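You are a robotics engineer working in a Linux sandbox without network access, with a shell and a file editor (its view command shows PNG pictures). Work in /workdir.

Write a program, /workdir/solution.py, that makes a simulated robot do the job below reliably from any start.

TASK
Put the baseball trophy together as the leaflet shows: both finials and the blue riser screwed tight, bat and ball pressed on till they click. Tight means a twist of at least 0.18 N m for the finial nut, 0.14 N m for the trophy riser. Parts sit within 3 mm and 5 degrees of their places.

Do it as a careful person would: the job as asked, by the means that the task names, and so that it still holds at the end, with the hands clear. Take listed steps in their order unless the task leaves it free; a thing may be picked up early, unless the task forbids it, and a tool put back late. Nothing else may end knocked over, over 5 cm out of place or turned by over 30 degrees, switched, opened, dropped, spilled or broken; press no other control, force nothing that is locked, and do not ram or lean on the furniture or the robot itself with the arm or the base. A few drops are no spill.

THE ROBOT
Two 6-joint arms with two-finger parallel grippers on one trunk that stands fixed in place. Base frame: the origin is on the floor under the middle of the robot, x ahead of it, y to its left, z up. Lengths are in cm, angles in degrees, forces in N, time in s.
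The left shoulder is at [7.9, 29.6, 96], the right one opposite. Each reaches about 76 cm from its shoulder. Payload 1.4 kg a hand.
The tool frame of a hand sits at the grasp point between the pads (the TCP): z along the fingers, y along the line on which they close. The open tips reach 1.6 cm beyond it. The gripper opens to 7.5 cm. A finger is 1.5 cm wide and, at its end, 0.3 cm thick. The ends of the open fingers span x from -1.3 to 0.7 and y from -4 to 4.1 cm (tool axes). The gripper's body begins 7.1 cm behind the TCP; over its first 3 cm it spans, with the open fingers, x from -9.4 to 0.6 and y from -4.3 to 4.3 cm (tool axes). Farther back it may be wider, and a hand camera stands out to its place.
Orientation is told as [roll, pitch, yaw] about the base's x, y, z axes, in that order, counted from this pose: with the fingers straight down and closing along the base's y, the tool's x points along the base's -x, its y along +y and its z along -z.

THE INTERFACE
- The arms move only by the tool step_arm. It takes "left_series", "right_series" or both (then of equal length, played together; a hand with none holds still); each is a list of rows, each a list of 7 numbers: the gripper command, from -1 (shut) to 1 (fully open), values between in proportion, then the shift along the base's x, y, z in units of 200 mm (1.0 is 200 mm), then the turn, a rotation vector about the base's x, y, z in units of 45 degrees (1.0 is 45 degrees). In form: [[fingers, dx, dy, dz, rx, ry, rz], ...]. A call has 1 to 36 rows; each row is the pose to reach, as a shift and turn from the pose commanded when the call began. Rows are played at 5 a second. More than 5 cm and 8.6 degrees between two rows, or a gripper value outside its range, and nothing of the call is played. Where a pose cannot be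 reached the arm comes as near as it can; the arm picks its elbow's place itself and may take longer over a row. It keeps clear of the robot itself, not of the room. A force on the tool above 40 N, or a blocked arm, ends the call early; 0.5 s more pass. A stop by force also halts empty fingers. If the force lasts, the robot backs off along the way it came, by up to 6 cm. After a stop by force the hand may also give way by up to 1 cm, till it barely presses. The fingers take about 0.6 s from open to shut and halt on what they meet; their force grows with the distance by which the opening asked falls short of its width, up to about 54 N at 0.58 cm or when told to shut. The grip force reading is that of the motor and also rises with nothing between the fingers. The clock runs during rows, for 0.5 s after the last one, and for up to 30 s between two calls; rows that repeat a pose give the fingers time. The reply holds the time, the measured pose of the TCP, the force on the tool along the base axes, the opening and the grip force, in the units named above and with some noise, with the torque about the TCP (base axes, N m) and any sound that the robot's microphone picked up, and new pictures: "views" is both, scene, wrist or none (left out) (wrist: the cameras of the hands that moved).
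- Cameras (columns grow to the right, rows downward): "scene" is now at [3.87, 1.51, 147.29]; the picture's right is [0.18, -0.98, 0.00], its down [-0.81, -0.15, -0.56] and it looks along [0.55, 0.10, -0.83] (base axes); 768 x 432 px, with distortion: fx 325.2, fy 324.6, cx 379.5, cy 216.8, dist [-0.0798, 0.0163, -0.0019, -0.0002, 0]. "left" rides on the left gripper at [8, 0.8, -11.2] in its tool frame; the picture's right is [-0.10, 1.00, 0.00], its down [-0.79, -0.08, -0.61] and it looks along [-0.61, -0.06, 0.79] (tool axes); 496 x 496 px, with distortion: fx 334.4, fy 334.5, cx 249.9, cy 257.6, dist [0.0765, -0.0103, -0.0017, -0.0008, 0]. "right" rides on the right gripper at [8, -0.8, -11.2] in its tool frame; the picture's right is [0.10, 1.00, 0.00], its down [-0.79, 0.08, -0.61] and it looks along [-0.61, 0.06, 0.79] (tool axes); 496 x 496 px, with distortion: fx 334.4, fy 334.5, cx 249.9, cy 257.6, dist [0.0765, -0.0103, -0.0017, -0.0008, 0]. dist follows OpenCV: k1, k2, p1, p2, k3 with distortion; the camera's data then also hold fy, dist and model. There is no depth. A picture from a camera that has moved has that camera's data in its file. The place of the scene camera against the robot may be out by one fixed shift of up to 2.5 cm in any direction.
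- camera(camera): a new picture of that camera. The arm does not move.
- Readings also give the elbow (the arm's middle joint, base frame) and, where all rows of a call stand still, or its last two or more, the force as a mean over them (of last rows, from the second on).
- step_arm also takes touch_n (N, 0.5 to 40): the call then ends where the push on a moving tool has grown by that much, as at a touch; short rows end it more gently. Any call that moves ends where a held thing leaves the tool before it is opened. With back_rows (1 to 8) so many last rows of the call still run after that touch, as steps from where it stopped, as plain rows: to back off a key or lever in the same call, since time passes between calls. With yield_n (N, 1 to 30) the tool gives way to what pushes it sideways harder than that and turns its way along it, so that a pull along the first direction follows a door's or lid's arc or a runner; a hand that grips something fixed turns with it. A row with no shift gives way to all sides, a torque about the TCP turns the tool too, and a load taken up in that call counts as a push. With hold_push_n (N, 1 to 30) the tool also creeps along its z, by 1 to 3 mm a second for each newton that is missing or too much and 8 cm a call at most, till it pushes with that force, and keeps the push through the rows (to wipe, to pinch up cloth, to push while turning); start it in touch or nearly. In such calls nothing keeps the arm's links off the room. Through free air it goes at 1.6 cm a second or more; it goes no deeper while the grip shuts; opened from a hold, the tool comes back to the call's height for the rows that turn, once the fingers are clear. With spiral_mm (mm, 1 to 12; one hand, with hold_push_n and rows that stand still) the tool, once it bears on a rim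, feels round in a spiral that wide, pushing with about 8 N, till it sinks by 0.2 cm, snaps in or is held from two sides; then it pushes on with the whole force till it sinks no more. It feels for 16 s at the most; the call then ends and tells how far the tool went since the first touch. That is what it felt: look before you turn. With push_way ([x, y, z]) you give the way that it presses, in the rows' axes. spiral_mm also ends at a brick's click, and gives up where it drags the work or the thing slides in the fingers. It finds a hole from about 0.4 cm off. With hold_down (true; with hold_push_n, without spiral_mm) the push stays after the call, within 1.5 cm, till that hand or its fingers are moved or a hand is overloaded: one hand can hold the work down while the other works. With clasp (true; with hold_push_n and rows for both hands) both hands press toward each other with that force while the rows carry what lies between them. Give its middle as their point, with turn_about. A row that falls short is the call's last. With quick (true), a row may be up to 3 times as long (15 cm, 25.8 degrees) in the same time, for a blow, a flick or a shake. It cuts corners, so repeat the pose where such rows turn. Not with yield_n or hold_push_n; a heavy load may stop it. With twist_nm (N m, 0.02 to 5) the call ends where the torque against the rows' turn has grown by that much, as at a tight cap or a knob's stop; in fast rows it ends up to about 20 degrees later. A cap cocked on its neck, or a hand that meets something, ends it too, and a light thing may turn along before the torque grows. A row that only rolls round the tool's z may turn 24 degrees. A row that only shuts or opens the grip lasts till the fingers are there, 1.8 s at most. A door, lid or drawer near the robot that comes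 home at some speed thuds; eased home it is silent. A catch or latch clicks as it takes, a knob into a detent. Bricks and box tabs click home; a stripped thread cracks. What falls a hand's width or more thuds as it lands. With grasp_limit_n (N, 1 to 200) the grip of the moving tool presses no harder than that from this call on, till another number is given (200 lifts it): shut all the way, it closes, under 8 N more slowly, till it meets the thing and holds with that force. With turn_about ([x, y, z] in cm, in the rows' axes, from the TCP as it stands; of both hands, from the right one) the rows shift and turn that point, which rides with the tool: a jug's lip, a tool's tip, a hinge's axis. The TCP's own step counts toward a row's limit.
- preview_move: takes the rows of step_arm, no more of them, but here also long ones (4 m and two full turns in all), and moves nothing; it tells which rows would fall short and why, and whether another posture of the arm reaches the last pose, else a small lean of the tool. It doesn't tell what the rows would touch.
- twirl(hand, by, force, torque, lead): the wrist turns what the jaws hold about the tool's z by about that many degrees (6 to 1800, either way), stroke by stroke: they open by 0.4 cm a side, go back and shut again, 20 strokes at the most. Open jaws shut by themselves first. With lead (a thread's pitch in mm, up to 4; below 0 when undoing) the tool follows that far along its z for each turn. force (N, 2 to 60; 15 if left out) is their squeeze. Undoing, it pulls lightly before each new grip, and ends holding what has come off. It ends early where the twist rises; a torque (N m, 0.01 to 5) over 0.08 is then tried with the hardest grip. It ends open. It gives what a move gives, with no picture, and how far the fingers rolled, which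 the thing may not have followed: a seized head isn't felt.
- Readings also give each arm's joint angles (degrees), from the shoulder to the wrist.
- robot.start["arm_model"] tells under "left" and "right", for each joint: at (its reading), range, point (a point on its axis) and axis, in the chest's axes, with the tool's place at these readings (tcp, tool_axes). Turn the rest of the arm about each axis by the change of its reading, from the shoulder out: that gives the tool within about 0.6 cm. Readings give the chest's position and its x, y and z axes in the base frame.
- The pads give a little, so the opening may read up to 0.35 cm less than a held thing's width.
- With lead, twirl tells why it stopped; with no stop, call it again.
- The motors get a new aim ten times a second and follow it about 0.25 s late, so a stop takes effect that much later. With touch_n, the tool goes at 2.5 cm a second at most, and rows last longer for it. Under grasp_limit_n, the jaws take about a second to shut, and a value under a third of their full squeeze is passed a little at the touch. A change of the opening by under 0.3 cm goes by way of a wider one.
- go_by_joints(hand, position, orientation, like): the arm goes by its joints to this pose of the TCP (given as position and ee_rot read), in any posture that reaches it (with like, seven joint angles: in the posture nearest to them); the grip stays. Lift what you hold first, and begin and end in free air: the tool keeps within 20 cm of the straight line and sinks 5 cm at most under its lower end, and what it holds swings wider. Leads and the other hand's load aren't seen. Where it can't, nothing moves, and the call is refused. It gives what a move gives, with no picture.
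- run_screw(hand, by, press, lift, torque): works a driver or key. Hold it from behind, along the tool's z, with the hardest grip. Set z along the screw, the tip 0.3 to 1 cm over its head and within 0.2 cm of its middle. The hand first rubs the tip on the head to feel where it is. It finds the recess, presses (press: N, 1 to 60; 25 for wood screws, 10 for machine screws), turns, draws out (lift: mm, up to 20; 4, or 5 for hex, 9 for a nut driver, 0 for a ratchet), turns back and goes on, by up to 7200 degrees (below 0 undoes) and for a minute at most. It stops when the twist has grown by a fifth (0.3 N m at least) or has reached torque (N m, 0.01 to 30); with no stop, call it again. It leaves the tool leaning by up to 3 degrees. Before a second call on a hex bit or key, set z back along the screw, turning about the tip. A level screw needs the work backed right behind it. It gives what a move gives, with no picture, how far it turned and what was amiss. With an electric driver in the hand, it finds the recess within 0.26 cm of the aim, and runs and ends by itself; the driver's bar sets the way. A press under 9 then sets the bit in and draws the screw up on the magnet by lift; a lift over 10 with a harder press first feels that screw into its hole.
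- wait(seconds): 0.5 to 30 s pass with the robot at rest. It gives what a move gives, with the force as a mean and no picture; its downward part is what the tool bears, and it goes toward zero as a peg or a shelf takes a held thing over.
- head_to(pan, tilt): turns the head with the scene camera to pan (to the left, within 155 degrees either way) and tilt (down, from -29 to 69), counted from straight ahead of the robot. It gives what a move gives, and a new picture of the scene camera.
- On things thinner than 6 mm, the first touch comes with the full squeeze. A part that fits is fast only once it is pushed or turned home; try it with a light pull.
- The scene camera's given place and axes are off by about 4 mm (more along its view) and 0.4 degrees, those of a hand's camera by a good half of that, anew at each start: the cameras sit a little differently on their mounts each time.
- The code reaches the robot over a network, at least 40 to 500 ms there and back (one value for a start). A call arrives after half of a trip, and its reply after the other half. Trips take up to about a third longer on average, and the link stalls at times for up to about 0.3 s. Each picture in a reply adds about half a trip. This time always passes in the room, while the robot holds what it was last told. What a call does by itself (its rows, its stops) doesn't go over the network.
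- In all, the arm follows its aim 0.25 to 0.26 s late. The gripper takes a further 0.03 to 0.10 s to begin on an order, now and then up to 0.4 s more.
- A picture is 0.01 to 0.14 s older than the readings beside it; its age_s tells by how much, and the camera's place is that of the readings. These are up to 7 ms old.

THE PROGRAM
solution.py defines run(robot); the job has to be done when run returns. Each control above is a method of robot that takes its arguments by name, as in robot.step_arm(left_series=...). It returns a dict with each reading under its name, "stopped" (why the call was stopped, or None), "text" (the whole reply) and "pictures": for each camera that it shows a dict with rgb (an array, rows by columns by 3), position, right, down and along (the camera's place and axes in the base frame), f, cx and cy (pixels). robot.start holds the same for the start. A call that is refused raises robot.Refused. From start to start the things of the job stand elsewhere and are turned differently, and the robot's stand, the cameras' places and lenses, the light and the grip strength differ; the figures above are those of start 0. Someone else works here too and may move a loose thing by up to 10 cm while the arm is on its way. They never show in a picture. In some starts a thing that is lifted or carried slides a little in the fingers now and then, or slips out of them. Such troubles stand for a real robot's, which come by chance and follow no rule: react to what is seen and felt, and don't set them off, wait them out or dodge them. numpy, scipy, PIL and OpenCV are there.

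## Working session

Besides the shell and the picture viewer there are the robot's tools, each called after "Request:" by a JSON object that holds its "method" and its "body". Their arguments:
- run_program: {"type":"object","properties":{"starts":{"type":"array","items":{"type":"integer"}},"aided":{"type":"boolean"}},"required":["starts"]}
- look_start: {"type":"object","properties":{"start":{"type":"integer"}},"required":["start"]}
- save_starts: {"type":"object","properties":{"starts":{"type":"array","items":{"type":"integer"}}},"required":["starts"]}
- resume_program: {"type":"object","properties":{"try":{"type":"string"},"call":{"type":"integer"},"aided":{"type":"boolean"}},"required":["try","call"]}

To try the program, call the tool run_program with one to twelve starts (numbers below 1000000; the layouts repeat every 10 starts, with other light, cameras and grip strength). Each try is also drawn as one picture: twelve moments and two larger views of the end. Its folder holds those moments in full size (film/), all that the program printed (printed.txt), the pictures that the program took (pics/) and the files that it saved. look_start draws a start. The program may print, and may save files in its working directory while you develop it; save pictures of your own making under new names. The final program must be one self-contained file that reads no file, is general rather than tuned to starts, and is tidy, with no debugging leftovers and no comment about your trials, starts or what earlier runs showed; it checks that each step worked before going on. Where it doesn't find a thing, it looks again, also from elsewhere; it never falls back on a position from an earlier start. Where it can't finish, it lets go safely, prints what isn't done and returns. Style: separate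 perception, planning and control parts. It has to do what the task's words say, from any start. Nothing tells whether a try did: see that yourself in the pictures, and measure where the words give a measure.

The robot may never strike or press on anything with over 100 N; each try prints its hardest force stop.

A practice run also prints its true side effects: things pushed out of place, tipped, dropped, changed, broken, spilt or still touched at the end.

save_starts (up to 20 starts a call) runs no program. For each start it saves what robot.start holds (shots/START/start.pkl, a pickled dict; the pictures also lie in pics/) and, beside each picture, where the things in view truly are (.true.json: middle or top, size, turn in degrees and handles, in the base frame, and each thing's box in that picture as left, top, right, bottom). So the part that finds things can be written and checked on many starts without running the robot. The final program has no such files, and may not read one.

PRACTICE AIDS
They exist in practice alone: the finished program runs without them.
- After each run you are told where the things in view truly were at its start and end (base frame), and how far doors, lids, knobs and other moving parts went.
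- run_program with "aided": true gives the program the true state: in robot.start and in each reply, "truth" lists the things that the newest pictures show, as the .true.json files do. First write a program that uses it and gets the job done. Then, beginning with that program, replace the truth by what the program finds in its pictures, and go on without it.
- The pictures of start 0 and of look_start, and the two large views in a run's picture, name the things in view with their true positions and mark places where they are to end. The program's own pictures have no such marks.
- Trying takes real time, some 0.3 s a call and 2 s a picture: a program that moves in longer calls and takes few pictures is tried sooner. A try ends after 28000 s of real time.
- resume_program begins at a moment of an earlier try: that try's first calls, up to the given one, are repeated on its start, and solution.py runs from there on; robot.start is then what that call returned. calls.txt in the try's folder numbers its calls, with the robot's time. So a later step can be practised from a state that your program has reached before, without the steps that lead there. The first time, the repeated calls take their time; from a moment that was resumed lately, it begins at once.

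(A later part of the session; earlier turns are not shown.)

```bash
cd /workdir && cat src/d_planning.py
```

```text
# ======================================================================================
# Planning: where to build, how to take hold of a part, where to set it down, which way to go
# ======================================================================================

# tips: how high over the part's foot the fingertips go; width and force: of the grip; spread: the opening before it.
Grip = namedtuple("Grip", "tips width force spread")
GRIPS = {"bat": Grip(4.6, 1.25, 50, 4.4), "column": Grip(4.8, 3.1, 40, 6.2), "finial": Grip(0.3, 2.45, 40, 5.4),
         "riser": Grip(0.3, 3.4, 40, 6.3), "ball": Grip(2.2, 4.65, 54, 7.5),
         "slab": Grip(SLAB_HEIGHT, 0.45, 54, 3.4), "base": Grip(BASE_HEIGHT, 0.45, 54, 2.6)}
SLAB_END_GRIP = Grip(0.15, 5.1, 40, 7.5)
LYING_GRIP_AT = {"bat": 5.6, "column": 5.2, "finial": 0.9, "riser": 0.9, "ball": BALL_MIDDLE}
PAD = np.array([-0.15, 0.0, 1.0])

# seat: the part's foot in the base's frame; pin: how far its peg or rod stands out; twist: what makes it tight, in N m.
Step = namedtuple("Step", "kind seat pin twist")
PRESSED, THREAD_LENGTH, PITCH = ("bat", "ball"), 0.6, 0.1
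SLAB_FOOT = BASE_HEIGHT + COLUMN_HEIGHT
SLAB_TOP = SLAB_FOOT + SLAB_HEIGHT
LEAFLET = [Step("bat", (0, 0, BASE_HEIGHT), PEG_HEIGHT, None),
           *[Step("column", (x, 0, BASE_HEIGHT), ROD_TOP - BASE_HEIGHT, None) for x in (ROD_X, -ROD_X)],
           Step("slab", (0, 0, SLAB_FOOT), ROD_TOP - SLAB_FOOT, None),
           *[Step("finial", (x, 0, SLAB_TOP), ROD_TOP - SLAB_TOP, 0.18) for x in (ROD_X, -ROD_X)],
           Step("riser", (0, 0, SLAB_TOP), STUD_HEIGHT, 0.14),
           Step("ball", (0, 0, SLAB_TOP + RISER_HEIGHT), PEG_HEIGHT, None)]

# relative: the tool's pose in the part's frame; rise: how far over it the hand waits and looks.
Hold = namedtuple("Hold", "side part relative grip rise lean ease")
Slide = namedtuple("Slide", "hold shift blockers swept")


def pinch_pose(point, lowest, yaw, lean):
    """The tool with its pads round an upright line through point, and its lowest corner at a given height."""
    rotation = hand_rotation(yaw, lean)
    position = point - rotation @ PAD
    position[2] = lowest - (FINGER[:4] @ rotation.T)[:, 2].min()
    return pose(position, rotation)


def hover_pose(tool, rise):
    """Over a grasp, and drawn back the more the hand leans."""
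    return shifted(tool, rise * (UP - 0.6 * tool[:3, 2] * [1, 1, 0]))


def footprint(body, spacing=1.5):
    """Points that cover the table under a block."""
    half = body.solids[0].half
    axes = [np.linspace(-h, h, 2 + int(2 * h / spacing)) for h in half[:2]]
    return apply(body.pose, np.array(list(itertools.product(*axes, [0.5]))))


def likeliest_aim(misses):
    """Where a pin most likely is, from where it is seen, if a part has failed to go on it at these places."""
    steps = np.arange(-10, 11) * 0.04
    grid = np.stack(np.meshgrid(steps, steps, indexing="ij"), -1)
    belief = np.exp(-0.5 * (grid ** 2).sum(-1) / 0.13 ** 2)
    for miss in misses:
        belief *= 1 - 0.8 * np.exp(-(np.linalg.norm(grid - miss, axis=-1) / 0.13) ** 4)
    return np.r_[grid.reshape(-1, 2)[ndimage.gaussian_filter(belief, 2).argmax()], 0]


class Planner:
    SCREW_RADIUS = (24.0, 37.5, 41.0)
    DIRECT_RADIUS, DIRECT_LEAN = 55.0, 33
    LEANS = (0, 8, 16, 24, 32, 39, 45, 49)

    def __init__(self, world):
        self.world = world
        self.failed = []

    @contextlib.contextmanager
    def trying(self, tool):
        """A pose of a hand at which something goes wrong is thought less of from then on."""
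        self.failed.append(tool)
        yield
        self.failed.pop()

    def margin(self, side, tool, bend=0.0):
        return KINEMATICS[side].margin(tool, self.world.calibration.offsets(side), bend)

    def ease(self, side, tools, opening, without=(), carried=None):
        """How well a hand can take all of these poses; None if it can't."""
        margin = self.margin(side, tools[0], 10)
        if margin >= 3:
            margin = min(margin, *[self.margin(side, tool, 10) for tool in tools[-1:] + tools[1:-1]])
        if margin < 3 or apply(tools[0], WRIST_SKIN)[:, 2].min() < self.world.table() + 0.45:
            return None
        points = hand_points(opening) if carried is None else np.vstack([hand_points(opening), carried])
        room = self.world.room(np.array([apply(tool, points) for tool in tools]), without, 2.0).min()
        if room < 0.4:
            return None
        failures = sum(np.linalg.norm(difference(tools[0], tool) / [3, 3, 3, 20, 20, 20]) < 1 for tool in self.failed)
        return 2.5 * np.sqrt(room) + 0.15 * min(margin, 12) - 0.012 * abs(KINEMATICS[side].joints(tools[0])[5]) - failures

    # ---- taking hold

    def _pinches(self, side, part):
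        """Poses of the tool that would hold the part, with their lean and how far they are from the usual way."""
        if not part.upright():
            point = apply(part.pose, UP * LYING_GRIP_AT[part.kind])
            lowest = max(self.world.table() + 0.2, point[2] - 1.2)
            for yaw, lean in itertools.product(heading(part.axis) + np.array([0, 180]), (-38, -32, 0, 16, 32, 45, 49)):
                yield pinch_pose(point, lowest, yaw, lean), lean, 0.0
            return
        if part.kind in ("slab", "base"):
            turns = (0, 10, -10, 20, -20) if part.kind == "base" else (0, 15, -15, 30, -30, 45, -45, 60, -60, 90)
            yaws = [(heading(part.pose[:, 1]) + half + off, 0.015 * abs(off)) for half in (0, 180) for off in turns]
        else:
            yaws = [(KINEMATICS[side].bearing(part.position) + off, 0.0) for off in range(-90, 91, 15)]
        for (yaw, oddness), lean in itertools.product(yaws, self.LEANS):
            yield pinch_pose(part.position, part.position[2] + GRIPS[part.kind].tips, yaw, lean), lean, oddness

    def _end_pinches(self, slab):
        for end, off, lean in itertools.product((1, -1), (0, 7, -7, 14, -14), (*self.LEANS, 47, 51)):
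            point = apply(slab.pose, [end * (slab.solids[0].half[0] - 0.9), 0, 0])
            yaw = heading(-end * slab.pose[:, 0]) + off
            yield pinch_pose(point, slab.position[2] + SLAB_END_GRIP.tips, yaw, lean), lean, 0.03 * abs(off)

    def holds(self, side, part, by_end=False, without=()):
        """The ways in which a hand can take hold of a part, the easiest first."""
        grip = SLAB_END_GRIP if by_end else GRIPS[part.kind]
        top = part.corners()[:, 2].max()
        holds = []
        for spread in (grip.spread, min(grip.spread, grip.width + 1.9)):
            for tool, lean, oddness in self._end_pinches(part) if by_end else self._pinches(side, part):
                rise = 4.5 if part.kind == "base" else max(3.0, top + 2.6 - tool[2, 3])
                ignored = [*without] if part.kind == "base" else [*without, part]
                tools = [shifted(tool, UP * 1.3 * (part.kind == "base")), hover_pose(tool, rise)]
                ease = self.ease(side, tools, spread, ignored)
                if ease is not None:
                    holds.append(Hold(side, part, inverse(part.pose) @ tool, grip._replace(spread=spread), rise, lean,
                                      ease - oddness - 0.035 * abs(lean - 16)))
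            if holds:
                break
        return sorted(holds, key=lambda hold: -hold.ease)

    # ---- setting down

    def best_pose(self, hold, grip, poses, heights, poor_view=np.zeros(3)):
        """Of the poses for a held part, the one that its hand reaches best at all these heights over it."""
        opening, best = min(hold.grip.width + 1.8, 7.5), (None, None)
        for where in poses:
            tools = [shifted(where, UP * height) @ inverse(grip) for height in heights]
            ease = self.ease(hold.side, tools, opening, [hold.part])
            if ease is not None:
                ease -= (tools[0][:3, 0] @ poor_view) ** 2
                if best[0] is None or ease > best[0]:
                    best = (ease, where)
        return best

    def seat_pose(self, hold, grip, step):
        """How the held part is best turned on its seat: (ease, pose in the base's frame), or Nones."""
        base = self.world.trophy()[0].pose
        yaws = (0, 180) if step.kind == "slab" else range(0, 360, 15)
        low = 1.0 if step.kind in ("slab", "finial", "riser") else 0.0
        poses = [base @ flat_pose(step.seat, yaw) for yaw in yaws]
        ease, where = self.best_pose(hold, grip, poses, (low, step.pin + 3), poor_view=base[:3, 0])
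        return ease, None if where is None else inverse(base) @ where

    def direct_hold(self, side, parts, step):
        """The best hold on one of the parts with which the hand can mount it at once, or None."""
        best = (-np.inf, None)
        for part in parts:
            tried = set()
            for hold in self.holds(side, part) if part.upright() else ():
                key = hold.lean if part.kind != "slab" else tuple(hold.relative[:2, 1].round(1)) + (hold.lean,)
                if hold.lean <= self.DIRECT_LEAN and key not in tried and len(tried) < 12:
                    tried.add(key)
                    ease, _ = self.seat_pose(hold, inverse(hold.relative), step)
                    if ease is not None and hold.ease + ease > best[0]:
                        best = (hold.ease + ease, hold)
        return best[1]

    def spots(self, part, worker, keep_off=None):
        """Free places on the table for a part, those that suit the working arm first."""
        ground, table = self.world.ground, self.world.table()
        size = 7.0 if part.kind == "slab" else 1.0 if part.upright() else 3.0
        cells = GRID[::4, ::4].reshape(-1, 3) + UP * table
        radius = KINEMATICS[worker].distance(cells)
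        cells = cells[(on_grid(ground.rim, cells) > size + 3.5) & (radius > 30) & (radius < 62) & (cells[:, 0] > 28)
                      & (abs(cells[:, 1]) < 48)]
        room = self.world.room(cells + UP * 0.5, [part], size + 7.0) - size
        if keep_off is not None:
            room = np.minimum(room, cKDTree(keep_off[:, :2]).query(cells[:, :2])[0] - size)
        hidden = np.any([body.hides(self.world.eye, cells + UP * 0.5) for body in self.world.trophy()], axis=0)
        radius = KINEMATICS[worker].distance(cells)
        cost = (0.35 * np.maximum(radius - 46, 0) + 1.5 * np.maximum(radius - 53, 0) + 0.3 * np.maximum(36 - radius, 0)
                + 0.06 * np.linalg.norm(cells - part.position, axis=1) + 0.9 * (7 - room) + 3 * hidden
                + 0.3 * np.maximum(9 - on_grid(ground.rim, cells), 0))
        order = np.argsort(cost)
        return [(cost[k], cells[k]) for k in order if room[k] > 3.5]

    def landing(self, hold, grip, spots, upright=True):
        """Where the hand can set its part down, standing or else lying with its foot away: (cost, pose), or Nones."""
        kinematics, tried = KINEMATICS[hold.side], 0
        lean = angle_between(grip[:3, 2], -UP) if upright else hold.lean
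        for cost, spot in spots:
            if kinematics.distance(spot) > 47 + 0.42 * lean:
                continue
            if upright:
                poses = [flat_pose(spot, yaw) for yaw in range(0, 360, 20)]
            else:
                poses = [lying_pose(hold.part.kind, spot, kinematics.bearing(spot) + 180 + off) for off in (0, 25, -25, 50, -50)]
            ease, where = self.best_pose(hold, grip, poses, (0, 3))
            if ease is not None:
                return cost - ease, where
            tried += 1
            if tried == 10:
                break
        return None, None

    def hemmed_in(self):
        """The loose parts that would be hard to take once the trophy has grown beside them."""
        world, built = self.world, self.world.mounted
        near = [part for part in world.loose if world.base.clearance(part.corners()).min() < 7]
        stuck = []
        for part in near:
            before = LEAFLET[:max(k for k, step in enumerate(LEAFLET) if step.kind == part.kind)]
            world.mounted = [(Body(step.kind, pose()), pose(step.seat)) for step in before]
            if not any(hold.ease > 2.8 for side in SIDES for hold in self.holds(side, part, without=world.loose)):
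                stuck.append(part)
        world.mounted = built
        return stuck

    def relay(self, part, worker, keep_off=None):
        """A hold and the places for setting the part down elsewhere, if possible upright: (hold, spots), or None."""
        spots = self.spots(part, worker, keep_off)
        if part.upright():
            spots = [(cost, spot) for cost, spot in spots if np.linalg.norm(spot - part.position) > 4]
        holds = [hold for side in SIDES for hold in self.holds(side, part)]
        for upright in (True,) if part.upright() else (True, False):
            best, tried = (np.inf, None), set()
            for hold in holds:
                key = (hold.side, hold.lean, part.upright() or hold.relative[2, 0] > 0)
                if key not in tried:
                    tried.add(key)
                    cost, _ = self.landing(hold, inverse(hold.relative), spots, upright)
                    if cost is not None and cost - hold.ease + (hold.side != worker) < best[0]:
                        best = (cost - hold.ease + (hold.side != worker), hold)
            if best[1] is not None:
                return best[1], spots
        return None

    # ---- sliding the base and the slab

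    def can_screw(self, side, slack):
        rods = apply(self.world.calibration.base(), [[ROD_X, 0, 0], [-ROD_X, 0, 0]])
        radius = KINEMATICS[side].distance(rods)
        return radius.min() > self.SCREW_RADIUS[0] - 3 and radius.max() < self.SCREW_RADIUS[2] + slack

    def _in_the_way(self, body, shift):
        """The points that a sliding block sweeps and the loose parts near them; None if the table has no room."""
        ground, under = self.world.ground, footprint(body)
        steps = np.linspace(0, 1, 2 + int(np.linalg.norm(shift) / 1.5))
        swept = (under + steps[:, None, None] * shift).reshape(-1, 3)
        rim = min(1.5, on_grid(ground.rim, under).min())
        if on_grid(ground.rim, swept).min() < rim or on_grid(ground.low, under + shift).min() < 3:
            return None
        parts = [part for part in self.world.loose if part is not body]
        return swept, [part for part in parts if part.clearance(swept).min() < 1.6 or part.clearance(under + shift).min() < 3.2]

    def station(self):
        """The working arm and the place for the base, at which that arm can screw with its hand upright."""
        base, loose, best = self.world.trophy()[0], self.world.loose, (np.inf, None, None)
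        rods = apply(base.pose, [[ROD_X, 0, 0], [-ROD_X, 0, 0]])
        shifts = (GRID[::3, ::3].reshape(-1, 3) - base.position) * [1, 1, 0]
        for side, kinematics in KINEMATICS.items():
            far = [part for part in loose if kinematics.distance(part.position) > self.DIRECT_RADIUS]
            if self.can_screw(side, -1):
                best = min(best, (len(far) - 0.5, side, base.position), key=lambda entry: entry[0])
            radius = kinematics.distance(rods + shifts[:, None])
            nearest, good, farthest = self.SCREW_RADIUS
            fitting = ((radius.min(1) > nearest) & (radius.max(1) > good - 2) & (radius.max(1) < farthest)
                       & (abs(base.position[1] + shifts[:, 1]) < 42))
            for shift, reach in zip(shifts[fitting], radius.max(1)[fitting]):
                way = self._in_the_way(base, shift)
                if way is not None:
                    edge = on_grid(self.world.ground.rim, footprint(base) + shift).min()
                    cost = (1.5 + 0.08 * np.linalg.norm(shift) + len({*far, *way[1]}) + 0.3 * len(way[1])
                            + 0.4 * max(3.5 - edge, 0) + 0.6 * max(reach - good, 0))
                    best = min(best, (cost, side, base.position + shift), key=lambda entry: entry[0])
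        if best[1] is None:
            raise Trouble("there is no room for the base within reach")
        return best[1:]

    def slide(self, body, shifts, worker):
        """The best way to drag the base or the slab by one of the shifts, or by a good part of it. None if there is none."""
        movable = [part for part in self.world.loose if part is not body]
        holds = [hold for side in SIDES for hold in self.holds(side, body, body.kind == "slab", movable)[:14]]
        best = (np.inf, None)
        for rank, whole in enumerate(shifts):
            way = self._in_the_way(body, whole)
            if way is None or body.kind == "slab" and self.world.trophy()[0].clearance(way[0]).min() < 2:
                continue
            for hold in holds:
                tool = body.pose @ hold.relative
                tools = [hover_pose(tool, hold.rise)]
                for share in np.linspace(0, 1, 7):
                    if self.ease(hold.side, [shifted(tool, whole * share), shifted(tool, whole * share + UP * 5)],
                                 hold.grip.spread, [body, *movable]) is None:
                        break
                    tools.append(shifted(tool, whole * share))
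                share = (len(tools) - 2) / 6
                if share < 0.3:
                    continue
                hand = np.vstack([apply(tool, hand_points(hold.grip.spread)) for tool in tools])
                blockers = [part for part in movable if part in way[1] or part.clearance(hand).min() < 1.0]
                cost = 3 * len(blockers) + 6 * (share < 1) + 3 * (1 - share) + (hold.side != worker) - hold.ease + 0.3 * rank
                if cost < best[0]:
                    low = hand[hand[:, 2] < self.world.table() + 9.5]
                    best = (cost, Slide(hold, whole * share, blockers, np.vstack([way[0], low])))
        return best[1]

    # ---- looking and travelling

    def viewpoint(self, side, target, turned, distances=(27, 32, 38)):
        """A pose from which the hand's camera sees a point clear of the fingers, or None."""
        yaw = KINEMATICS[side].bearing(target) + turned
        for distance, lean in itertools.product(distances, (12, 20, 28, 36, 44)):
            rotation = hand_rotation(yaw, lean)
            tool = pose(target - rotation @ (distance * unit([-0.45, 0, 1]) + CAMERA.mean(0)), rotation)
            if self.margin(side, tool) > 6 and self.world.room(apply(tool, hand_points(7.5))).min() > 3:
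                return tool
        return None

    def _way_up(self, side, tool, height):
        """Poses that lead up to a height, drawn in where the arm's reach asks for it."""
        poses = [tool]
        inward = -direction(KINEMATICS[side].bearing(tool[:3, 3]))
        for z in np.linspace(tool[2, 3], height, 2 + int((height - tool[2, 3]) / 2.2))[1:] if height > tool[2, 3] else ():
            tries = (shifted(poses[-1], UP * (z - poses[-1][2, 3]) + inward * back) for back in np.arange(0, 8, 0.5))
            higher = next((p for p in tries if self.margin(side, p) > 3), None)
            if higher is None:
                break
            poses.append(higher)
        return poses

    def over(self, side, tool, rise):
        return self._way_up(side, tool, tool[2, 3] + rise)[-1]

    def route(self, side, start, goal, points, without=()):
        """Joint angles, one set a row, that lead up, across and down, no higher than the things on the table ask."""
        kinematics, table, best = KINEMATICS[side], self.world.table(), (-np.inf, None)
        if kinematics.joints(start) is None or kinematics.joints(goal) is None:
            raise Trouble(f"the {side} hand cannot reach there")
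        high = max(start[2, 3], goal[2, 3])
        for height in np.arange(high, max(high, table + 27) + 0.1, 2.5):
            up, down = (self._way_up(side, end, height) for end in (start, goal))
            a, b = kinematics.joints(up[-1]), kinematics.joints(down[-1])
            count = 2 + int(max(abs(b - a) / [5, 5, 6, 7, 7, 8]))
            across = [a + (b - a) * k / count for k in range(count + 1)]
            checked = [kinematics.forward(q) for q in np.linspace(a, b, 2 * count)]
            checked += [p for way in (up, down) for p in way if np.linalg.norm((p - way[0])[:2, 3]) > 0.6]
            swept = np.array([apply(tool, points) for tool in checked])
            room = min(self.world.room(swept, without, 3.0).min(), swept[..., 2].min() - table + 1)
            if room > best[0] + 0.2:
                best = (room, [*map(kinematics.joints, up[1:]), *across, *map(kinematics.joints, down[::-1])])
            if room > 2.5:
                break
        if best[0] < 0.3:
            raise Trouble(f"the {side} hand has no free way")
        return best[1]
```

```bash
cd /workdir && cat src/e_control.py; sed -n 1,140p src/f_hand.py
```

```text
# ======================================================================================
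# Control: soft joints with friction, moved to true poses
# ======================================================================================

FULL_OPENING = 7.5
MOST_ROWS = 36


class Link:
    """The robot, with its newest readings, and whether the last that a press fit was heard to do was to click home."""

    def __init__(self, robot):
        self.robot, self.reply, self.clicked = robot, robot.start, False

    def call(self, control, **arguments):
        try:
            self.reply = {**self.reply, **getattr(self.robot, control)(**arguments)}
        except self.robot.Refused as refusal:
            raise Trouble(f"{control} was refused: {refusal}") from refusal
        heard = " ".join(line for line in self.reply["text"].splitlines() if "heard" in line)
        for sound in re.findall("snap|click|pop", heard):
            self.clicked = sound != "pop"
        return self.reply


class Arm:
    """Moves one hand. A joint only moves once its command leads it by its play, so that lead is sent along."""

    STIFFNESS = np.radians([80, 80, 80, 10, 10, 10]) * 100

    def __init__(self, link, side, calibration):
        self.link, self.side, self.calibration = link, side, calibration
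        self.kinematics = KINEMATICS[side]
        self.lead = np.zeros(6)
        self.way = np.zeros(6)
        self.opening = FULL_OPENING

    @staticmethod
    def play(q):
        """The shoulder's play grows with the load that it bears."""
        return np.array([0.36, 0.72 + 1.15 * abs(np.sin(np.radians(q[1]))), 0.9, 0.88, 0.72, 0.75])

    def reading(self, name):
        return self.link.reply[f"{self.side}_{name}"]

    def read_tool(self):
        rotation = Rotation.from_euler("xyz", self.reading("ee_rot"), degrees=True).as_matrix()
        return pose(self.reading("position"), rotation @ FINGERS_DOWN)

    def read_joints(self):
        q = self.kinematics.joints(self.read_tool())
        return np.delete(self.reading("joint angles"), 2) if q is None else q

    def joints(self):
        return self.read_joints() + self.calibration.offsets(self.side)

    def tool(self):
        return self.kinematics.forward(self.joints())

    def width(self):
        return self.reading("grip_width")

    def _play(self, commands, still, views, options):
        """Sends joint commands as rows, in as many calls as they need. Tells whether all were played."""
        poses = [self.kinematics.forward(commands[0])]
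        for a, b in zip(commands, commands[1:]):
            step = difference(self.kinematics.forward(b), poses[-1])
            size = max(np.linalg.norm(step[:3]) / 4.5, np.linalg.norm(step[3:]) / 8.2)
            count = 1 + int(size / (3 if options.get("quick") else 1))
            poses += [self.kinematics.forward(a + (b - a) * k / count) for k in range(1, count + 1)]
        poses += poses[-1:] * still
        grip = self.opening / FULL_OPENING * 2 - 1
        for first in range(0, len(poses) - 1, MOST_ROWS):
            steps = [difference(p, poses[first]) for p in poses[first + 1:first + 1 + MOST_ROWS]]
            rows = [[grip, *map(float, step[:3] / 20), *map(float, step[3:] / 45)] for step in steps]
            reply = self.link.call("step_arm", **{f"{self.side}_series": rows}, **options,
                                   views=views if first + 1 + MOST_ROWS >= len(poses) else "none")
            if reply["stopped"] or "out of reach" in reply["text"]:
                return False
        return True

    def follow(self, path, push=None, touching=False, still=1, views="none", **options):
        """Plays true joint angles, one set a row. push lists the force to exert at each. Tells if all were played."""
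        began, offsets = self.read_joints(), self.calibration.offsets(self.side)
        commands, before, way = [began + self.lead], began, self.way
        for k, q in enumerate(path):
            goal = q - offsets
            moves = abs(goal - before) > 0.03
            way, before = np.where(moves, np.sign(goal - before), way), np.where(moves, goal, before)
            commands.append(before + way * self.play(q))
            if push is not None:
                commands[-1] = commands[-1] + np.degrees(self.kinematics.jacobian(q)[:3].T @ push[k]) / self.STIFFNESS
        played = self._play(commands, still + (len(path) == 0), views, options)
        ended = self.read_joints()
        kept = touching | (abs(ended - began) < 0.15) & (np.ptp(commands, axis=0) < 2 * self.play(ended) + 0.5)
        self._note(way, np.where(kept & played, commands[-1] - ended, way * self.play(ended)))
        return played

    def _note(self, way, lead):
        """After a stop the command is where the joints are."""
        self.way, self.lead = (np.zeros(6), np.zeros(6)) if self.link.reply["stopped"] else (way, lead)

    def urge(self, change):
        """Moves the command on by so many degrees of each joint, whatever the hand is up against."""
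        command = self.read_joints() + self.lead
        self._play([command + change * share for share in (0, 0.5, 1)], 1, "none", {})
        self._note(self.way, command + change - self.read_joints())

    def relax(self, push=0.0):
        """Takes the strain out of the joints, but for a push downward, so that the hand stays put as it lets go."""
        self.way = np.zeros(6)
        self.follow([self.joints()], push=[-UP * push], touching=True, still=2)

    def line(self, goal, pace=1.0, start=None):
        """Joint angles along the straight line to a pose, pace cm apart."""
        start = self.tool() if start is None else start
        step = difference(goal, start)
        count = 1 + int(max(np.linalg.norm(step[:3]) / pace, np.linalg.norm(step[3:]) / (2.5 * pace)))
        path = [self.kinematics.joints(nudged(start, step * k / count)) for k in range(1, count + 1)]
        if any(q is None for q in path):
            raise Trouble(f"the {self.side} hand cannot reach there")
        return path

    def approach(self, goal, rise=1.5, **options):
        """Comes down to a pose from above with every joint in steady motion, which makes the end repeatable."""
        above = shifted(goal, UP * rise)
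        lead_in = self.line(above, 1.5)
        down = np.array([lead_in[-1], *self.line(goal, 0.5, above)])
        travel = down[-1] - down[0]
        way = np.where(abs(travel) > 0.3, np.sign(travel), [1, 1, 1, 1, 1, 1])
        down -= np.linspace(1, 0, len(down))[:, None] * way * np.maximum([0.8, 1.4, 1.4, 1.3, 1.1, 1.1] - abs(travel), 0)
        return self.follow([*lead_in[:-1], down[0], *down], still=2, **options)

    def settle(self, goal, within, rounds=3):
        """Approaches a pose till the hand is within that many cm of it, or nearly twice as many up or down."""
        for _ in range(rounds):
            self.approach(goal)
            if np.linalg.norm(difference(goal, self.tool())[:3] * [1, 1, 0.55]) < within:
                return

    def set_fingers(self, opening, **options):
        self.opening = float(np.clip(opening, 0, FULL_OPENING))
        self.follow([], touching=True, **options)

    def look(self):
        self.follow([], touching=True, still=0, views="wrist")
        picture = self.link.reply["pictures"][self.side]
        view = View(picture, self.read_tool(), self.width())
        self.calibration.place(view, self.side, self.read_joints())
        return view


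class Hand:
    """The skills of one hand. Each raises Trouble where it doesn't work out."""

    STROKE = 222.0
    STROKE_FORCE = {"finial": 13, "riser": 10}
    NUT_OPENING = {"finial": 4.65, "riser": 5.1}

    def __init__(self, arm, world, planner):
        self.arm, self.side, self.world, self.planner = arm, arm.side, world, planner
        self.hold, self.grip, self.view = None, None, None
        self.calibrated = False

    # ---- moving and looking

    def points(self):
        points = hand_points(max(self.arm.opening, self.arm.width()))
        return points if self.hold is None else np.vstack([points, Body(self.hold.part.kind, self.grip).corners()[::3]])

    def check_hold(self):
        if self.hold is not None and self.arm.width() < min(0.25, self.hold.grip.width / 2):
            kind, self.hold = self.hold.part.kind, None
            raise Trouble(f"the {kind} slipped out of the fingers")

    def travel(self, goal):
        for _ in range(3):
            played = self.arm.follow(self.planner.route(self.side, self.arm.tool(), goal, self.points()))
            if not played:
                self.arm.follow([], touching=True, still=2)
            self.check_hold()
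            if played or np.linalg.norm(difference(goal, self.arm.tool())[:3]) < 2:
                return
        raise Trouble(f"the {self.side} arm was held up on its way")

    def rise(self, height):
        goal = self.planner.over(self.side, self.arm.tool(), height)
        self.arm.follow(self.arm.line(goal, 1.2))
        self.check_hold()

    def park(self):
        sign = SIDES[self.side]
        goal = pose([22, 52 * sign, 99], hand_rotation(50 * sign, 10))
        if np.linalg.norm(difference(goal, self.arm.tool())[:3]) > 5:
            self.travel(goal)

    def sight(self):
        """Looks at the trophy and at what the hand holds. Returns the tool's pose in the base's frame."""
        self.view = self.arm.look()
        self.check_hold()
        if self.hold is None:
            return self.world.sight(self.view, calibrated=self.calibrated)
        self.grip = self.world.measure_grip(self.view, self.hold.part, self.grip)
        return self.world.sight(self.view, self.hold.part, self.grip)

    def face(self, target, turned, **options):
        """Takes the open hand to where its camera sees a point. Tells whether there is such a place."""
        tool = self.planner.viewpoint(self.side, target, turned, **options)
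        if tool is not None:
            self.arm.opening = FULL_OPENING
            self.travel(tool)
        return tool is not None

    def calibrate(self, turns=(0, 35, -35)):
        """Learns how the hand and the base truly stand, by looking at the trophy from several sides."""
        looks = 0
        for turned in turns:
            if self.face(self.world.trophy()[0].position + UP * 6, turned):
                self.sight()
                looks += 1
        self.calibrated = self.calibrated or looks > 0

    def look_round(self, target, wanted):
        if self.face(target, 0, distances=(40, 34)):
            self.world.take_in(self.arm.look(), wanted)

    def gap_under(self, step):
        """How high the part that was mounted last stands over its seat; None if no look shows it there."""
        for turned in (None, 30, -30):
            if turned is None or self.face(apply(self.world.calibration.base(), step.seat), turned):
                with contextlib.suppress(Trouble):
                    self.sight()
                    gap = self.world.gap_under(self.view, self.world.mounted[-1][0], step.seat)
                    if gap is not None:
                        return gap
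        return None

    # ---- taking and leaving

    def _aim(self, hold):
        """The pose of the grasp, by a new look at the part."""
        if hold.part in self.world.trophy():
            within_base = inverse(self.world.base.pose) @ hold.part.pose @ hold.relative
            return self.arm.tool() @ inverse(self.sight()) @ within_base
        self.world.locate(self.arm.look(), hold.part)
        return hold.part.pose @ hold.relative

    def take(self, hold):
        arm, part, grip = self.arm, hold.part, hold.grip
        with self.planner.trying(part.pose @ hold.relative):
            arm.opening = grip.spread
            self.travel(hover_pose(part.pose @ hold.relative, hold.rise))
            goal = self._aim(hold)
            if np.linalg.norm(difference(hover_pose(goal, hold.rise), arm.tool())[:2]) > 0.8:
                arm.follow(arm.line(hover_pose(goal, hold.rise)))
            arm.approach(shifted(goal, UP * 1.3))
            try:
                goal = self._aim(hold)
                arm.settle(goal, 0.17 if grip.width < 1 else 0.3)
                arm.set_fingers(0, grasp_limit_n=grip.force, still=3)
                if abs(arm.width() - grip.width) > max(0.3, 0.12 * grip.width):
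                    raise Trouble(f"the fingers shut to {arm.width()} cm instead of holding the {part.kind}")
            except Trouble:
                self.let_go(grip.spread, hold.rise)
                raise
        self.grip = inverse(arm.tool()) @ goal @ inverse(hold.relative)
        self.grip[1, 3] *= not part.upright() or grip.width == SLAB_END_GRIP.width

    def pick(self, hold):
        self.take(hold)
        self.hold = hold
        self.world.loose.remove(hold.part)
        self.rise(2.5)

    def let_go(self, opening, rise, push=0.0):
        self.hold = None
        self.arm.relax(push)
        self.arm.set_fingers(opening)
        self.rise(rise)

    def _review_grip(self):
        with contextlib.suppress(Trouble):
            self.grip = self.world.measure_grip(self.arm.look(), self.hold.part, self.grip)
        self.check_hold()

    def put_down(self, spots):
        hold, part = self.hold, self.hold.part
        self._review_grip()
        where = self.planner.landing(hold, self.grip, spots)[1]
        if where is None and part.kind in LYING:
```

```bash
cd /workdir && sed -n 140,360p src/f_hand.py
```

```text
        if where is None and part.kind in LYING:
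            where = self.planner.landing(hold, self.grip, spots, upright=False)[1]
        if where is None:
            raise Trouble(f"there is no place for the {part.kind}")
        self.travel(shifted(where, UP * 3) @ inverse(self.grip))
        self._review_grip()
        goal = shifted(where, -UP * 0.4) @ inverse(self.grip)
        self.arm.approach(goal, 2.0, touching=True)
        if self.arm.tool()[2, 3] > goal[2, 3] + 0.45:
            self.arm.follow(self.arm.line(shifted(self.arm.tool(), -UP * 0.6), 0.3), touching=True)
        part.pose = where
        self.let_go(hold.grip.width + 1.8, hold.rise)
        self.world.loose.append(part)

    def slide(self, plan):
        """Drags the base by its peg, or the slab by its end."""
        arm, body = self.arm, plan.hold.part
        self.take(plan.hold)
        began = arm.tool()
        goal = shifted(began, plan.shift + UP * 0.2)
        path = arm.line(goal, 0.8)
        drag = unit(plan.shift) * (6.0 if body is self.world.base else 1.0)
        arm.follow(path, push=[drag * min(1, (k + 1) / 3) for k in range(len(path))], touching=True)
        for _ in range(3):
            short = difference(goal, arm.tool())[:3] @ unit(plan.shift)
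            if short < 0.5 or arm.link.reply["stopped"] or arm.width() < 0.25:
                break
            arm.urge((path[-1] - arm.joints()) * min(1, 2 / short))
        body.pose = shifted(body.pose, difference(arm.tool(), began)[:3] * [1, 1, 0])
        if body is self.world.base:
            self.world.calibration.loosen_base(1.5, 6, body.pose)
        self.let_go(plan.hold.grip.spread, plan.hold.rise + 1)

    # ---- mounting

    def _miss(self, seen, seat):
        """How far the held part's hole is from its seat (of two, the farther sideways and the higher), and its tilt."""
        now = seen @ self.grip
        holes = [[ROD_X, 0, 0], [-ROD_X, 0, 0]] if self.hold.part.kind == "slab" else [[0, 0, 0]]
        off = apply(now, holes) - apply(seat, holes)
        return np.linalg.norm(off[:, :2], axis=1).max(), off[:, 2].max(), angle_between(now[:3, 2], UP)

    def _goal(self, seen, seat, height):
        """The pose of the tool, as the arm reckons, that puts the held part so high over its seat."""
        return self.arm.tool() @ inverse(seen) @ shifted(seat, UP * height) @ inverse(self.grip)

    def _line_up(self, seen, seat, pin):
        """Brings the held part right over its peg or rod. Returns the last sight of the tool."""
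        for look in range(7):
            aside, height, tilt = self._miss(seen, seat)
            if aside < 0.08 + 0.02 * look and pin + 0.1 < height < pin + 1.2 and tilt < 1.3 + 0.3 * look:
                break
            self.arm.approach(self._goal(seen, seat, pin + (0.6 if height < pin + 1.9 and aside < 0.6 else 1.3)))
            seen = self.sight()
        return seen

    def _enter(self, seat, pin):
        """Lowers the held part on its pin, and tries beside that place while it only comes to rest on top."""
        misses, seen = [], self.sight()
        for _ in range(8):
            aim = shifted(seat, likeliest_aim(misses))
            seen = self._line_up(seen, aim, pin)
            self.arm.follow(self.arm.line(self._goal(seen, aim, pin - 0.9), 0.3), touching=True, still=2)
            seen = self.sight()
            aside, height, _ = self._miss(seen, seat)
            if height < pin - 0.3 and aside < 0.4:
                return seen
            if height > pin - 0.3:
                misses.append((seen @ self.grip - seat)[:2, 3])
            self.rise(1.5)
            seen = self.sight()
        raise Trouble(f"the {self.hold.part.kind} did not go on")

    def _lower(self, seen, seat):
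        """Lets a part down the rods that it has entered."""
        for _ in range(4):
            height = self._miss(seen, seat)[1]
            if height < 0.25:
                return
            self.arm.follow(self.arm.line(self._goal(seen, seat, 3 if height > 5 else -0.4), 0.6), touching=True)
            seen = self.sight()

    def _press(self):
        """Presses the held part on its peg, harder and harder till it clicks."""
        arm, q, force = self.arm, self.arm.joints(), 3
        while force < 30 and not arm.link.clicked:
            arm.follow([q] * 2, push=[-UP * (force + 2), -UP * (force + 4)], touching=True, still=2)
            force += 4
            if arm.link.reply["stopped"]:
                break

    def mount(self, step):
        """Puts the held part on its peg, rod or stud and lets it go. If it slips out, it may have dropped on by itself."""
        hold, world = self.hold, self.world
        self.grip = world.measure_grip(self.arm.look(), hold.part, self.grip)
        seat = self.planner.seat_pose(hold, self.grip, step)[1]
        if seat is None:
            raise Trouble(f"the {step.kind} can't be brought to its seat as it is held")
        world.calibration.loosen_base(0.2, 0.7)
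        self.arm.link.clicked = False
        with self.planner.trying(world.calibration.base() @ seat @ inverse(self.grip)):
            self.travel(world.calibration.base() @ shifted(seat, UP * (step.pin + 2.6)) @ inverse(self.grip))
            try:
                seen = self._enter(seat, step.pin)
                if step.kind in PRESSED:
                    self._press()
                elif not step.twist:
                    self._lower(seen, seat)
            except Trouble as trouble:
                if self.hold is not None:
                    height = (inverse(world.calibration.base()) @ self.arm.tool() @ self.grip)[2, 3] - seat[2, 3]
                    self.rise(max(step.pin + 2 - height, 1.5))
                    raise
                print(trouble)
        world.mounted.append((hold.part, seat))
        self.let_go(hold.grip.width + 1.6, hold.rise, push=2.0 if step.kind in PRESSED else 0.0)

    def press_again(self):
        """Takes hold of the part that stands on its peg and presses it home."""
        holds = self.planner.holds(self.side, self.world.trophy()[-1])
        if not holds:
            raise Trouble("the part on the peg can't be taken hold of")
        self.take(holds[0])
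        self._press()
        self.let_go(holds[0].grip.width + 1.6, holds[0].rise, push=2.0)

    # ---- screwing

    def _upright(self, foot, yaw):
        """The upright hand round a nut that stands on foot."""
        return pinch_pose(foot, foot[2] + 0.55, self.arm.kinematics.bearing(foot) + yaw, 0)

    def _circle(self, foot, start, angles, sink=0.0):
        poses = [flat_pose(foot - UP * sink * (k + 1) / len(angles), angle) @ pose(-foot) @ start for k, angle in enumerate(angles)]
        path = [self.arm.kinematics.joints(p) for p in poses]
        if any(q is None for q in path):
            raise Trouble("the nut is out of reach")
        return path

    def _turn_open_hand(self, foot, yaw, last=()):
        goal = self._upright(foot, yaw)
        now = wrapped(heading(self.arm.tool()[:, 1]) - 90 - self.arm.kinematics.bearing(foot))
        first = last[0] if last else 0
        angles = first + (now - yaw - first) * np.linspace(1, 0, 3 + int(abs(now - yaw) / 20))[1:] ** 1.3
        self.arm.follow(self._circle(foot, goal, [*angles, *last]), quick=True)

    def _find_nut(self, step):
        """Where the fingers should go for the nut, as the arm reckons, and how high it stands over its seat."""
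        seat = apply(self.arm.tool() @ inverse(self.sight()), step.seat)
        gap = self.world.gap_under(self.view, self.world.mounted[-1][0], step.seat)
        gap = self.world.mounted[-1][1][2, 3] - step.seat[2] if gap is None else float(np.clip(gap, 0, step.pin))
        self.world.note_gap(step.seat, gap)
        return seat + UP * 0.4 * gap, gap

    def _grip_nut(self, step, force):
        for still in (0, 2):
            self.arm.set_fingers(0, grasp_limit_n=force, still=still)
            if abs(self.arm.width() - GRIPS[step.kind].width) < 0.45:
                return
        raise Trouble(f"the fingers missed the {step.kind}")

    def _twist(self):
        return self.arm.reading("moment")[2]

    def _tighten(self, step, foot):
        """Turns the nut slowly in a hard grip. Tells whether it bore the twist that makes it tight, with some to spare."""
        arm, idle, twists = self.arm, [], [0.0, 0.0]
        self._turn_open_hand(foot, 20, last=(14, 14, 12, 10, 8, 6))
        for change in np.diff(self._circle(foot, arm.tool(), [0, -2, -4, -6]), axis=0):
            arm.urge(change)
            idle.append(self._twist())
        self._grip_nut(step, 45)
        for change in np.diff(self._circle(foot, arm.tool(), np.arange(0, -45, -2)), axis=0):
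            arm.urge(change)
            twists.append(self._twist() - np.mean(idle))
            if np.median(twists[-3:]) > step.twist + 0.1:
                break
        arm.relax()
        arm.set_fingers(self.NUT_OPENING[step.kind])
        return np.median(twists[-3:]) > step.twist + 0.1

    def _stroke(self, step, foot, push):
        """Turns the nut in a light grip, which slips before it can strain the thread. Tells whether it went hard."""
        self._turn_open_hand(foot, self.STROKE / 2)
        goal = self._upright(foot, self.STROKE / 2)
        if abs(difference(goal, self.arm.tool())[2]) > 0.4:
            self.arm.approach(goal, 0.8)
        self._grip_nut(step, self.STROKE_FORCE[step.kind])
        share = np.linspace(0, 1, 16)[1:]
        path = self._circle(foot, self.arm.tool(), -self.STROKE * share, PITCH * self.STROKE / 360)
        self.arm.follow(path, push=-UP * push * np.sin(np.pi * share)[:, None], touching=True, twist_nm=0.15, quick=True)
        hard = bool(self.arm.link.reply["stopped"])
        self.arm.set_fingers(self.NUT_OPENING[step.kind], still=0)
        return hard

    def screw(self, step):
        """Runs a nut down stroke by stroke and tightens it, till it has borne its twist in two grips in a row."""
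        arm = self.arm
        arm.opening = self.NUT_OPENING[step.kind]
        self.world.note_gap(step.seat, THREAD_LENGTH)
        self.travel(shifted(self._upright(apply(self.world.calibration.base(), step.seat), 70), UP * 4.8))
        foot, gap = self._find_nut(step)
        try:
            arm.approach(shifted(self._upright(foot, 70), UP * 1.5))
            foot, gap = self._find_nut(step)
            arm.approach(self._upright(foot, 70))
            for stroke in range(24):
                hard = self._stroke(step, foot, 3.0 if gap > THREAD_LENGTH - 0.15 else 0.0)
                if hard or stroke % 4 == 3:
                    foot, gap = self._find_nut(step)
                if (hard or stroke > 11 and stroke % 2) and gap < 0.3 and any(
                        self._tighten(step, foot) for _ in range(1 + hard)) and self._tighten(step, foot):
                    self.world.note_gap(step.seat, 0.0)
                    return
        finally:
            self.let_go(self.NUT_OPENING[step.kind], 4.8)
        raise Trouble(f"the {step.kind} does not come tight")
```

```bash
cd /workdir && sed -n 1,270p src/c_survey.py
```

```text
# ======================================================================================
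# Perception: finding the table and the parts on it
# ======================================================================================

CELL = 0.5
GRID = np.stack(np.meshgrid(np.arange(12, 104, CELL), np.arange(-72, 72, CELL), [0.0], indexing="ij"), -1)[:, :, 0]
LYING = {"bat": (97, 1.52), "column": (90, 1.7), "finial": (90, 1.22), "riser": (92, 1.76), "ball": (74, 1.35)}


def disc(radius):
    return cv2.getStructuringElement(cv2.MORPH_ELLIPSE, (2 * int(radius) + 1,) * 2)


def opened(mask, radius):
    return cv2.morphologyEx(mask.astype(np.uint8), cv2.MORPH_OPEN, disc(radius)) > 0


def on_grid(image, points):
    """The values of a map of the table under some points."""
    cells = np.round((points[..., :2] - GRID[0, 0, :2]) / CELL).astype(int)
    return image[np.clip(cells[..., 0], 0, GRID.shape[0] - 1), np.clip(cells[..., 1], 0, GRID.shape[1] - 1)]


def within_reach(points):
    distance = np.min([np.linalg.norm((points - arm.root)[..., :2], axis=-1) for arm in KINEMATICS.values()], 0)
    return (distance < 82) & (points[..., 0] > 20) & (abs(points[..., 1]) < 66)


def mean_over(image, mask):
    return cv2.filter2D(image, -1, (mask / mask.sum()).astype(np.float32))


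def lying_pose(kind, position, yaw):
    tilt, height = LYING[kind]
    return pose(position + UP * height, turn(UP * yaw) @ turn([0, tilt, 0]))


class Survey:
    """What one picture tells of the table: which pixels look like its wood, and where parts lie on it."""

    def __init__(self, view, table):
        self.view, self.table = view, table
        pixels = view.project(GRID[50:120:2, 80:210:2] + UP * table).reshape(-1, 2)
        pixels = pixels[view.shows(pixels)].astype(int)
        pixels = pixels[view.hand[pixels[:, 1], pixels[:, 0]] == 0]
        if len(pixels) < 50:
            pixels = np.argwhere(view.hand == 0)[::50, ::-1]
        warm, yellow, light = (cv2.GaussianBlur(image - np.median(image[pixels[:, 1], pixels[:, 0]]), (0, 0), 0.8)
                               for image in (view.warm, view.yellow, view.light))
        tint = np.hypot(warm, 0.8 * yellow)
        plain = ((tint < 0.1) & (light > -0.45) & (light < 0.35)).astype(np.float32)
        light = light - cv2.blur(light * plain, (81, 81)) / (cv2.blur(plain, (81, 81)) + 0.02)
        clear = (view.hand == 0).astype(np.float32)
        self.wood = clear * (1 - ramp(tint, 0.08, 0.16)) * (1 - ramp(abs(light), 0.2, 0.36))
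        self.bright = clear * ramp(light, 0.18, 0.45) * (1 - ramp(tint, 0.2, 0.35))
        self.dark = clear * ramp(-cv2.blur(light, (3, 3)), 0.08, 0.35) * (1 - ramp(tint, 0.3, 0.45))
        self.foreign = np.maximum(ramp(tint + 0.2 * np.minimum(light, 0), 0.14, 0.26) * clear, self.bright)
        self.colours = {m: clear * cv2.morphologyEx(ramp(view.likeness[m], 0.05, 0.6), cv2.MORPH_CLOSE, disc(1))
                        for m in (GOLD, RED, BLUE)}
        glint = ramp(light, 0.2, 0.45) * cv2.dilate(self.colours[GOLD], disc(3)) * ramp(yellow, -0.25, -0.05)
        self.colours[GOLD] = np.maximum(self.colours[GOLD], clear * glint)

    def from_above(self, image, height=0.0):
        pixels = self.view.project(GRID + UP * (self.table + height))
        return sample(image.astype(np.float32), pixels) * self.view.shows(pixels, 0)

    def covered(self, bodies, margin=0):
        mask = np.zeros(self.wood.shape, np.uint8)
        for body in bodies:
            for points, _ in body.pieces():
                self.view.fill(mask, points)
        return cv2.dilate(mask, disc(margin)) > 0

    def blocks(self, kind, known=(), count=4):
        """Guesses at the base or the slab: a patch of its shade and size with bare table round it."""
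        block = SHAPES[kind][0]
        top, gap = block.middle[2] + block.half[2], 0.5 + 1.2 * block.half[2]
        unexplained = ~self.covered(known, 1)
        shade = self.from_above(np.where(unexplained, self.dark if kind == "base" else self.bright, 0.3), top)
        wood = self.from_above(np.where(unexplained, self.wood, 0.6), top)
        steps = np.arange(-28, 29) * CELL
        near = np.stack(np.meshgrid(steps, steps, [0.0], indexing="ij"), -1)[:, :, 0]
        yaws, scores = np.arange(0, 180, 7.5), []
        for yaw in yaws:
            local = near @ turn(UP * yaw)
            beyond = (abs(local) - block.half)[..., :2].max(-1)
            ring = abs(beyond - gap - 0.7) < 0.7
            halves = [mean_over(wood, ring & (side * local[..., 1] > 0)) for side in (1, -1)]
            scores.append(mean_over(shade, beyond < 0) * (np.minimum(*halves) + np.mean(halves, 0)) / 2)
        best, way, guesses = np.max(scores, 0) * within_reach(GRID), np.argmax(scores, 0), []
        for _ in range(count):
            cell = np.unravel_index(best.argmax(), best.shape)
            guesses.append((float(best[cell]), Body(kind, flat_pose(GRID[cell] + UP * self.table, yaws[way[cell]]))))
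            best[np.linalg.norm(GRID - GRID[cell], axis=-1) < 5] = 0
        return [guess for guess in guesses if guess[0] > 0.25]

    def _template(self, body):
        """A picture of the body by materials, and the pixel where it begins."""
        pixels = self.view.project(body.corners())
        corner = np.floor(pixels.min(0)).astype(int) - 4
        labels = np.zeros((np.ceil(pixels.max(0)).astype(int) + 5 - corner)[::-1] * 3, np.uint8)
        eye = self.view.pose[:3, 3]
        for points, material in sorted(body.pieces(), key=lambda piece: -np.linalg.norm(piece[0].mean(0) - eye)):
            outline = cv2.convexHull(np.round((self.view.project(points) - corner) * 3 + 1).astype(np.int32))
            cv2.fillConvexPoly(labels, outline, material + 1)
        return labels[1::3, 1::3], corner

    def _match(self, body, box, unexplained):
        """Lays the body where it suits the colours round a box best. Returns the area that it explains, and how well."""
        labels, corner = self._template(body)
        size = np.array(labels.shape[::-1])
        low = np.maximum(np.minimum(box[:2] - 8, box[:2] + box[2:] + 8 - size), 0)
        high = np.minimum(np.maximum(box[:2] + box[2:] + 8, box[:2] - 8 + size), self.view.size)
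        if (high - low < size).any():
            return 0.0, 0.0, body
        window = np.s_[low[1]:high[1], low[0]:high[0]]

        def total(image, mask):
            return cv2.matchTemplate((image[window] * unexplained[window]).astype(np.float32),
                                     mask.astype(np.float32), cv2.TM_CCORR)

        shape = (labels > 0).astype(np.uint8)
        ring = cv2.dilate(shape, disc(3)) - cv2.dilate(shape, disc(1))
        coloured = (labels > 0) & (labels <= BLUE + 1)
        alike = sum(total(self.colours[m], labels == m + 1) for m in self.colours if (labels == m + 1).any())
        free, foreign = total(np.ones_like(self.wood), coloured), total(self.foreign, ring)
        gain = 1.7 * alike - 0.7 * free - 0.2 * foreign
        at = np.unravel_index(gain.argmax(), gain.shape)
        quality = alike[at] / max(free[at], 0.6 * coloured.sum()) * (1 - foreign[at] / ring.sum())
        middle = body.middle()
        moved = self.view.on_plane([self.view.project(middle) + low + at[::-1] - corner], middle[2])[0]
        return float(gain[at]), float(quality), Body(body.kind, shifted(body.pose, moved - middle))

    def small_parts(self, known, lying=()):
        """The coloured parts that the picture shows, best first, with how well each suits. Kinds in lying may lie."""
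        unexplained = ~self.covered(known, 1)
        blobs = (np.max(list(self.colours.values()), 0) > 0.45) & unexplained
        _, _, boxes, centres = cv2.connectedComponentsWithStats(blobs.astype(np.uint8))
        found = []
        for box, centre in zip(boxes[1:], centres[1:]):
            spot = self.view.on_plane([centre], self.table + 2)[0] - UP * 2
            scale = (self.view.focal[0] / np.linalg.norm(spot - self.view.pose[:3, 3])) ** 2
            if not 1.2 < box[4] / scale < 110 or not within_reach(spot):
                continue
            shapes = [Body(kind, pose(spot)) for kind in LYING]
            shapes += [Body(kind, lying_pose(kind, spot, yaw)) for kind in lying for yaw in range(0, 360, 15)]
            for _ in range(3):
                matches = [self._match(body, box[:4], unexplained) for body in shapes]
                gain, quality, body = max(matches, key=lambda match: match[0] * (1 if match[2].upright() else 0.9))
                if gain < 0.6 * scale:
                    break
                unexplained &= ~self.covered([body], 1)
                found.append((quality, body))
        return sorted(found, key=lambda entry: -entry[0])


class Ground:
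    """Maps of the table that the first of the bodies stands on: how far each cell is from its rim, and from low
    and tall things that are none of the bodies. Tall things, such as the leaflet, are those that hide much of it."""

    LOW, TALL = 7.0, 30.0

    def __init__(self, survey, bodies):
        ours = survey.from_above(survey.covered(bodies, 2)) > 0.5
        shaded = cv2.dilate(ours.astype(np.uint8), disc(2.5 / CELL)) > 0
        foreign = (survey.from_above(survey.foreign) > 0.5) & ~ours
        slope = survey.from_above(ndimage.gaussian_gradient_magnitude(survey.view.light, 1.0))
        wood = (survey.from_above(survey.wood) > 0.5) & (slope < 0.04)
        wood = opened(wood | shaded & ~foreign, 1.5 / CELL)
        labels, _ = ndimage.label(wood)
        top = (labels == on_grid(labels, bodies[0].position)) & wood
        self.rim = ndimage.distance_transform_edt(np.pad(top, 1))[1:-1, 1:-1] * CELL
        covered = np.maximum.accumulate(opened(top, 4 / CELL), axis=0) & ~top
        large = opened(covered, 2 / CELL) & (cv2.dilate(opened(covered, 9 / CELL).astype(np.uint8), disc(4 / CELL)) > 0)
        things = opened(covered & foreign, 0.5 / CELL) | large
        self.low, self.tall = (ndimage.distance_transform_edt(~mask) * CELL for mask in (things, large))
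        self.within_tall = ndimage.distance_transform_edt(large) * CELL


class Calibration:
    """A Kalman filter for what the readings don't tell: the joints' offsets, the cameras' seats, the table's height
    and the place of the trophy's base, which every camera measures itself against."""

    OFFSETS = {"left": slice(0, 6), "right": slice(6, 12)}
    SEATS = {"left": slice(12, 18), "right": slice(18, 24), "scene": slice(24, 30)}
    TABLE, BASE = 30, slice(31, 34)

    def __init__(self, table):
        self.state = np.zeros(34)
        self.state[self.TABLE] = table
        arm, seat = [0.8, 0.8, 0.8, 2.5, 2.5, 2.5], [0.15] * 3 + [0.2] * 3
        self.covariance = np.diag(np.r_[arm, arm, seat, seat, [1.3] * 3, [0.4] * 3, 4.0, 5, 5, 20] ** 2)

    def offsets(self, side):
        return self.state[self.OFFSETS[side]]

    def table(self):
        return float(self.state[self.TABLE])

    def base(self, state=None):
        state = self.state if state is None else state
        x, y, yaw = state[self.BASE]
        return flat_pose([x, y, state[self.TABLE]], yaw)

    def loosen_base(self, shift, yaw, where=None):
        if where is not None:
            self.state[self.BASE] = *where[:2, 3], heading(where[:, 0])
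        self.covariance[self.BASE, self.BASE] += np.diag([shift, shift, yaw]) ** 2

    def loosen_arm(self, side):
        """The offsets drift a little with posture and load."""
        self.covariance[self.OFFSETS[side], self.OFFSETS[side]] += np.diag([0.04, 0.08, 0.08, 0.12, 0.12, 0.12]) ** 2

    def _camera(self, source, state):
        name, joints, given = source
        if name == "scene":
            return nudged(given, state[self.SEATS[name]])
        return KINEMATICS[name].forward(joints + state[self.OFFSETS[name]]) @ nudged(given, state[self.SEATS[name]])

    def place(self, view, name, joints=None):
        """Puts a new view's camera where it is believed to be."""
        view.source = (name, joints, view.pose if view.mount is None else view.mount)
        self.replace(view)

    def replace(self, view):
        name, _, given = view.source
        view.pose = self._camera(view.source, self.state)
        if view.mount is not None:
            view.mount = nudged(given, self.state[self.SEATS[name]])

    def learn(self, view, camera):
        """Takes in a view whose camera, an Unknown, has been fitted to the base. An odd fit means that it has moved."""
        def miss(state):
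            believed = self.base() @ inverse(self.base(state)) @ self._camera(view.source, state)
            return difference(camera.frame, believed @ inverse(view.pose) @ camera.frame)

        now = miss(self.state)
        slope = np.array([now - miss(self.state + step) for step in np.eye(len(self.state)) * 0.01]).T * 100
        noise = 6 * camera.covariance + np.diag([0.1] * 3 + [0.2] * 3) ** 2
        spread = slope @ self.covariance @ slope.T + noise
        if now @ np.linalg.solve(spread, now) > 25:
            self.loosen_base(1.0, 4.0)
            spread = slope @ self.covariance @ slope.T + noise
        gain = self.covariance @ slope.T @ np.linalg.inv(spread)
        self.state = self.state + gain @ now
        self.covariance = self.covariance - gain @ spread @ gain.T


def mean_support(support):
    return sum(share * count for share, count in support.values()) / max(1, sum(count for _, count in support.values()))


class Trouble(Exception):
    """A step did not work out; the job takes stock and tries again."""


class World:
    """What is believed of the table: the trophy as far as it is built, the loose parts and all else."""

    def __init__(self, calibration):
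        self.calibration = calibration
        self.base = None
        self.mounted = []
        self.loose = []
        self.phantoms = []
        self.ground = None
        self.eye = None
```

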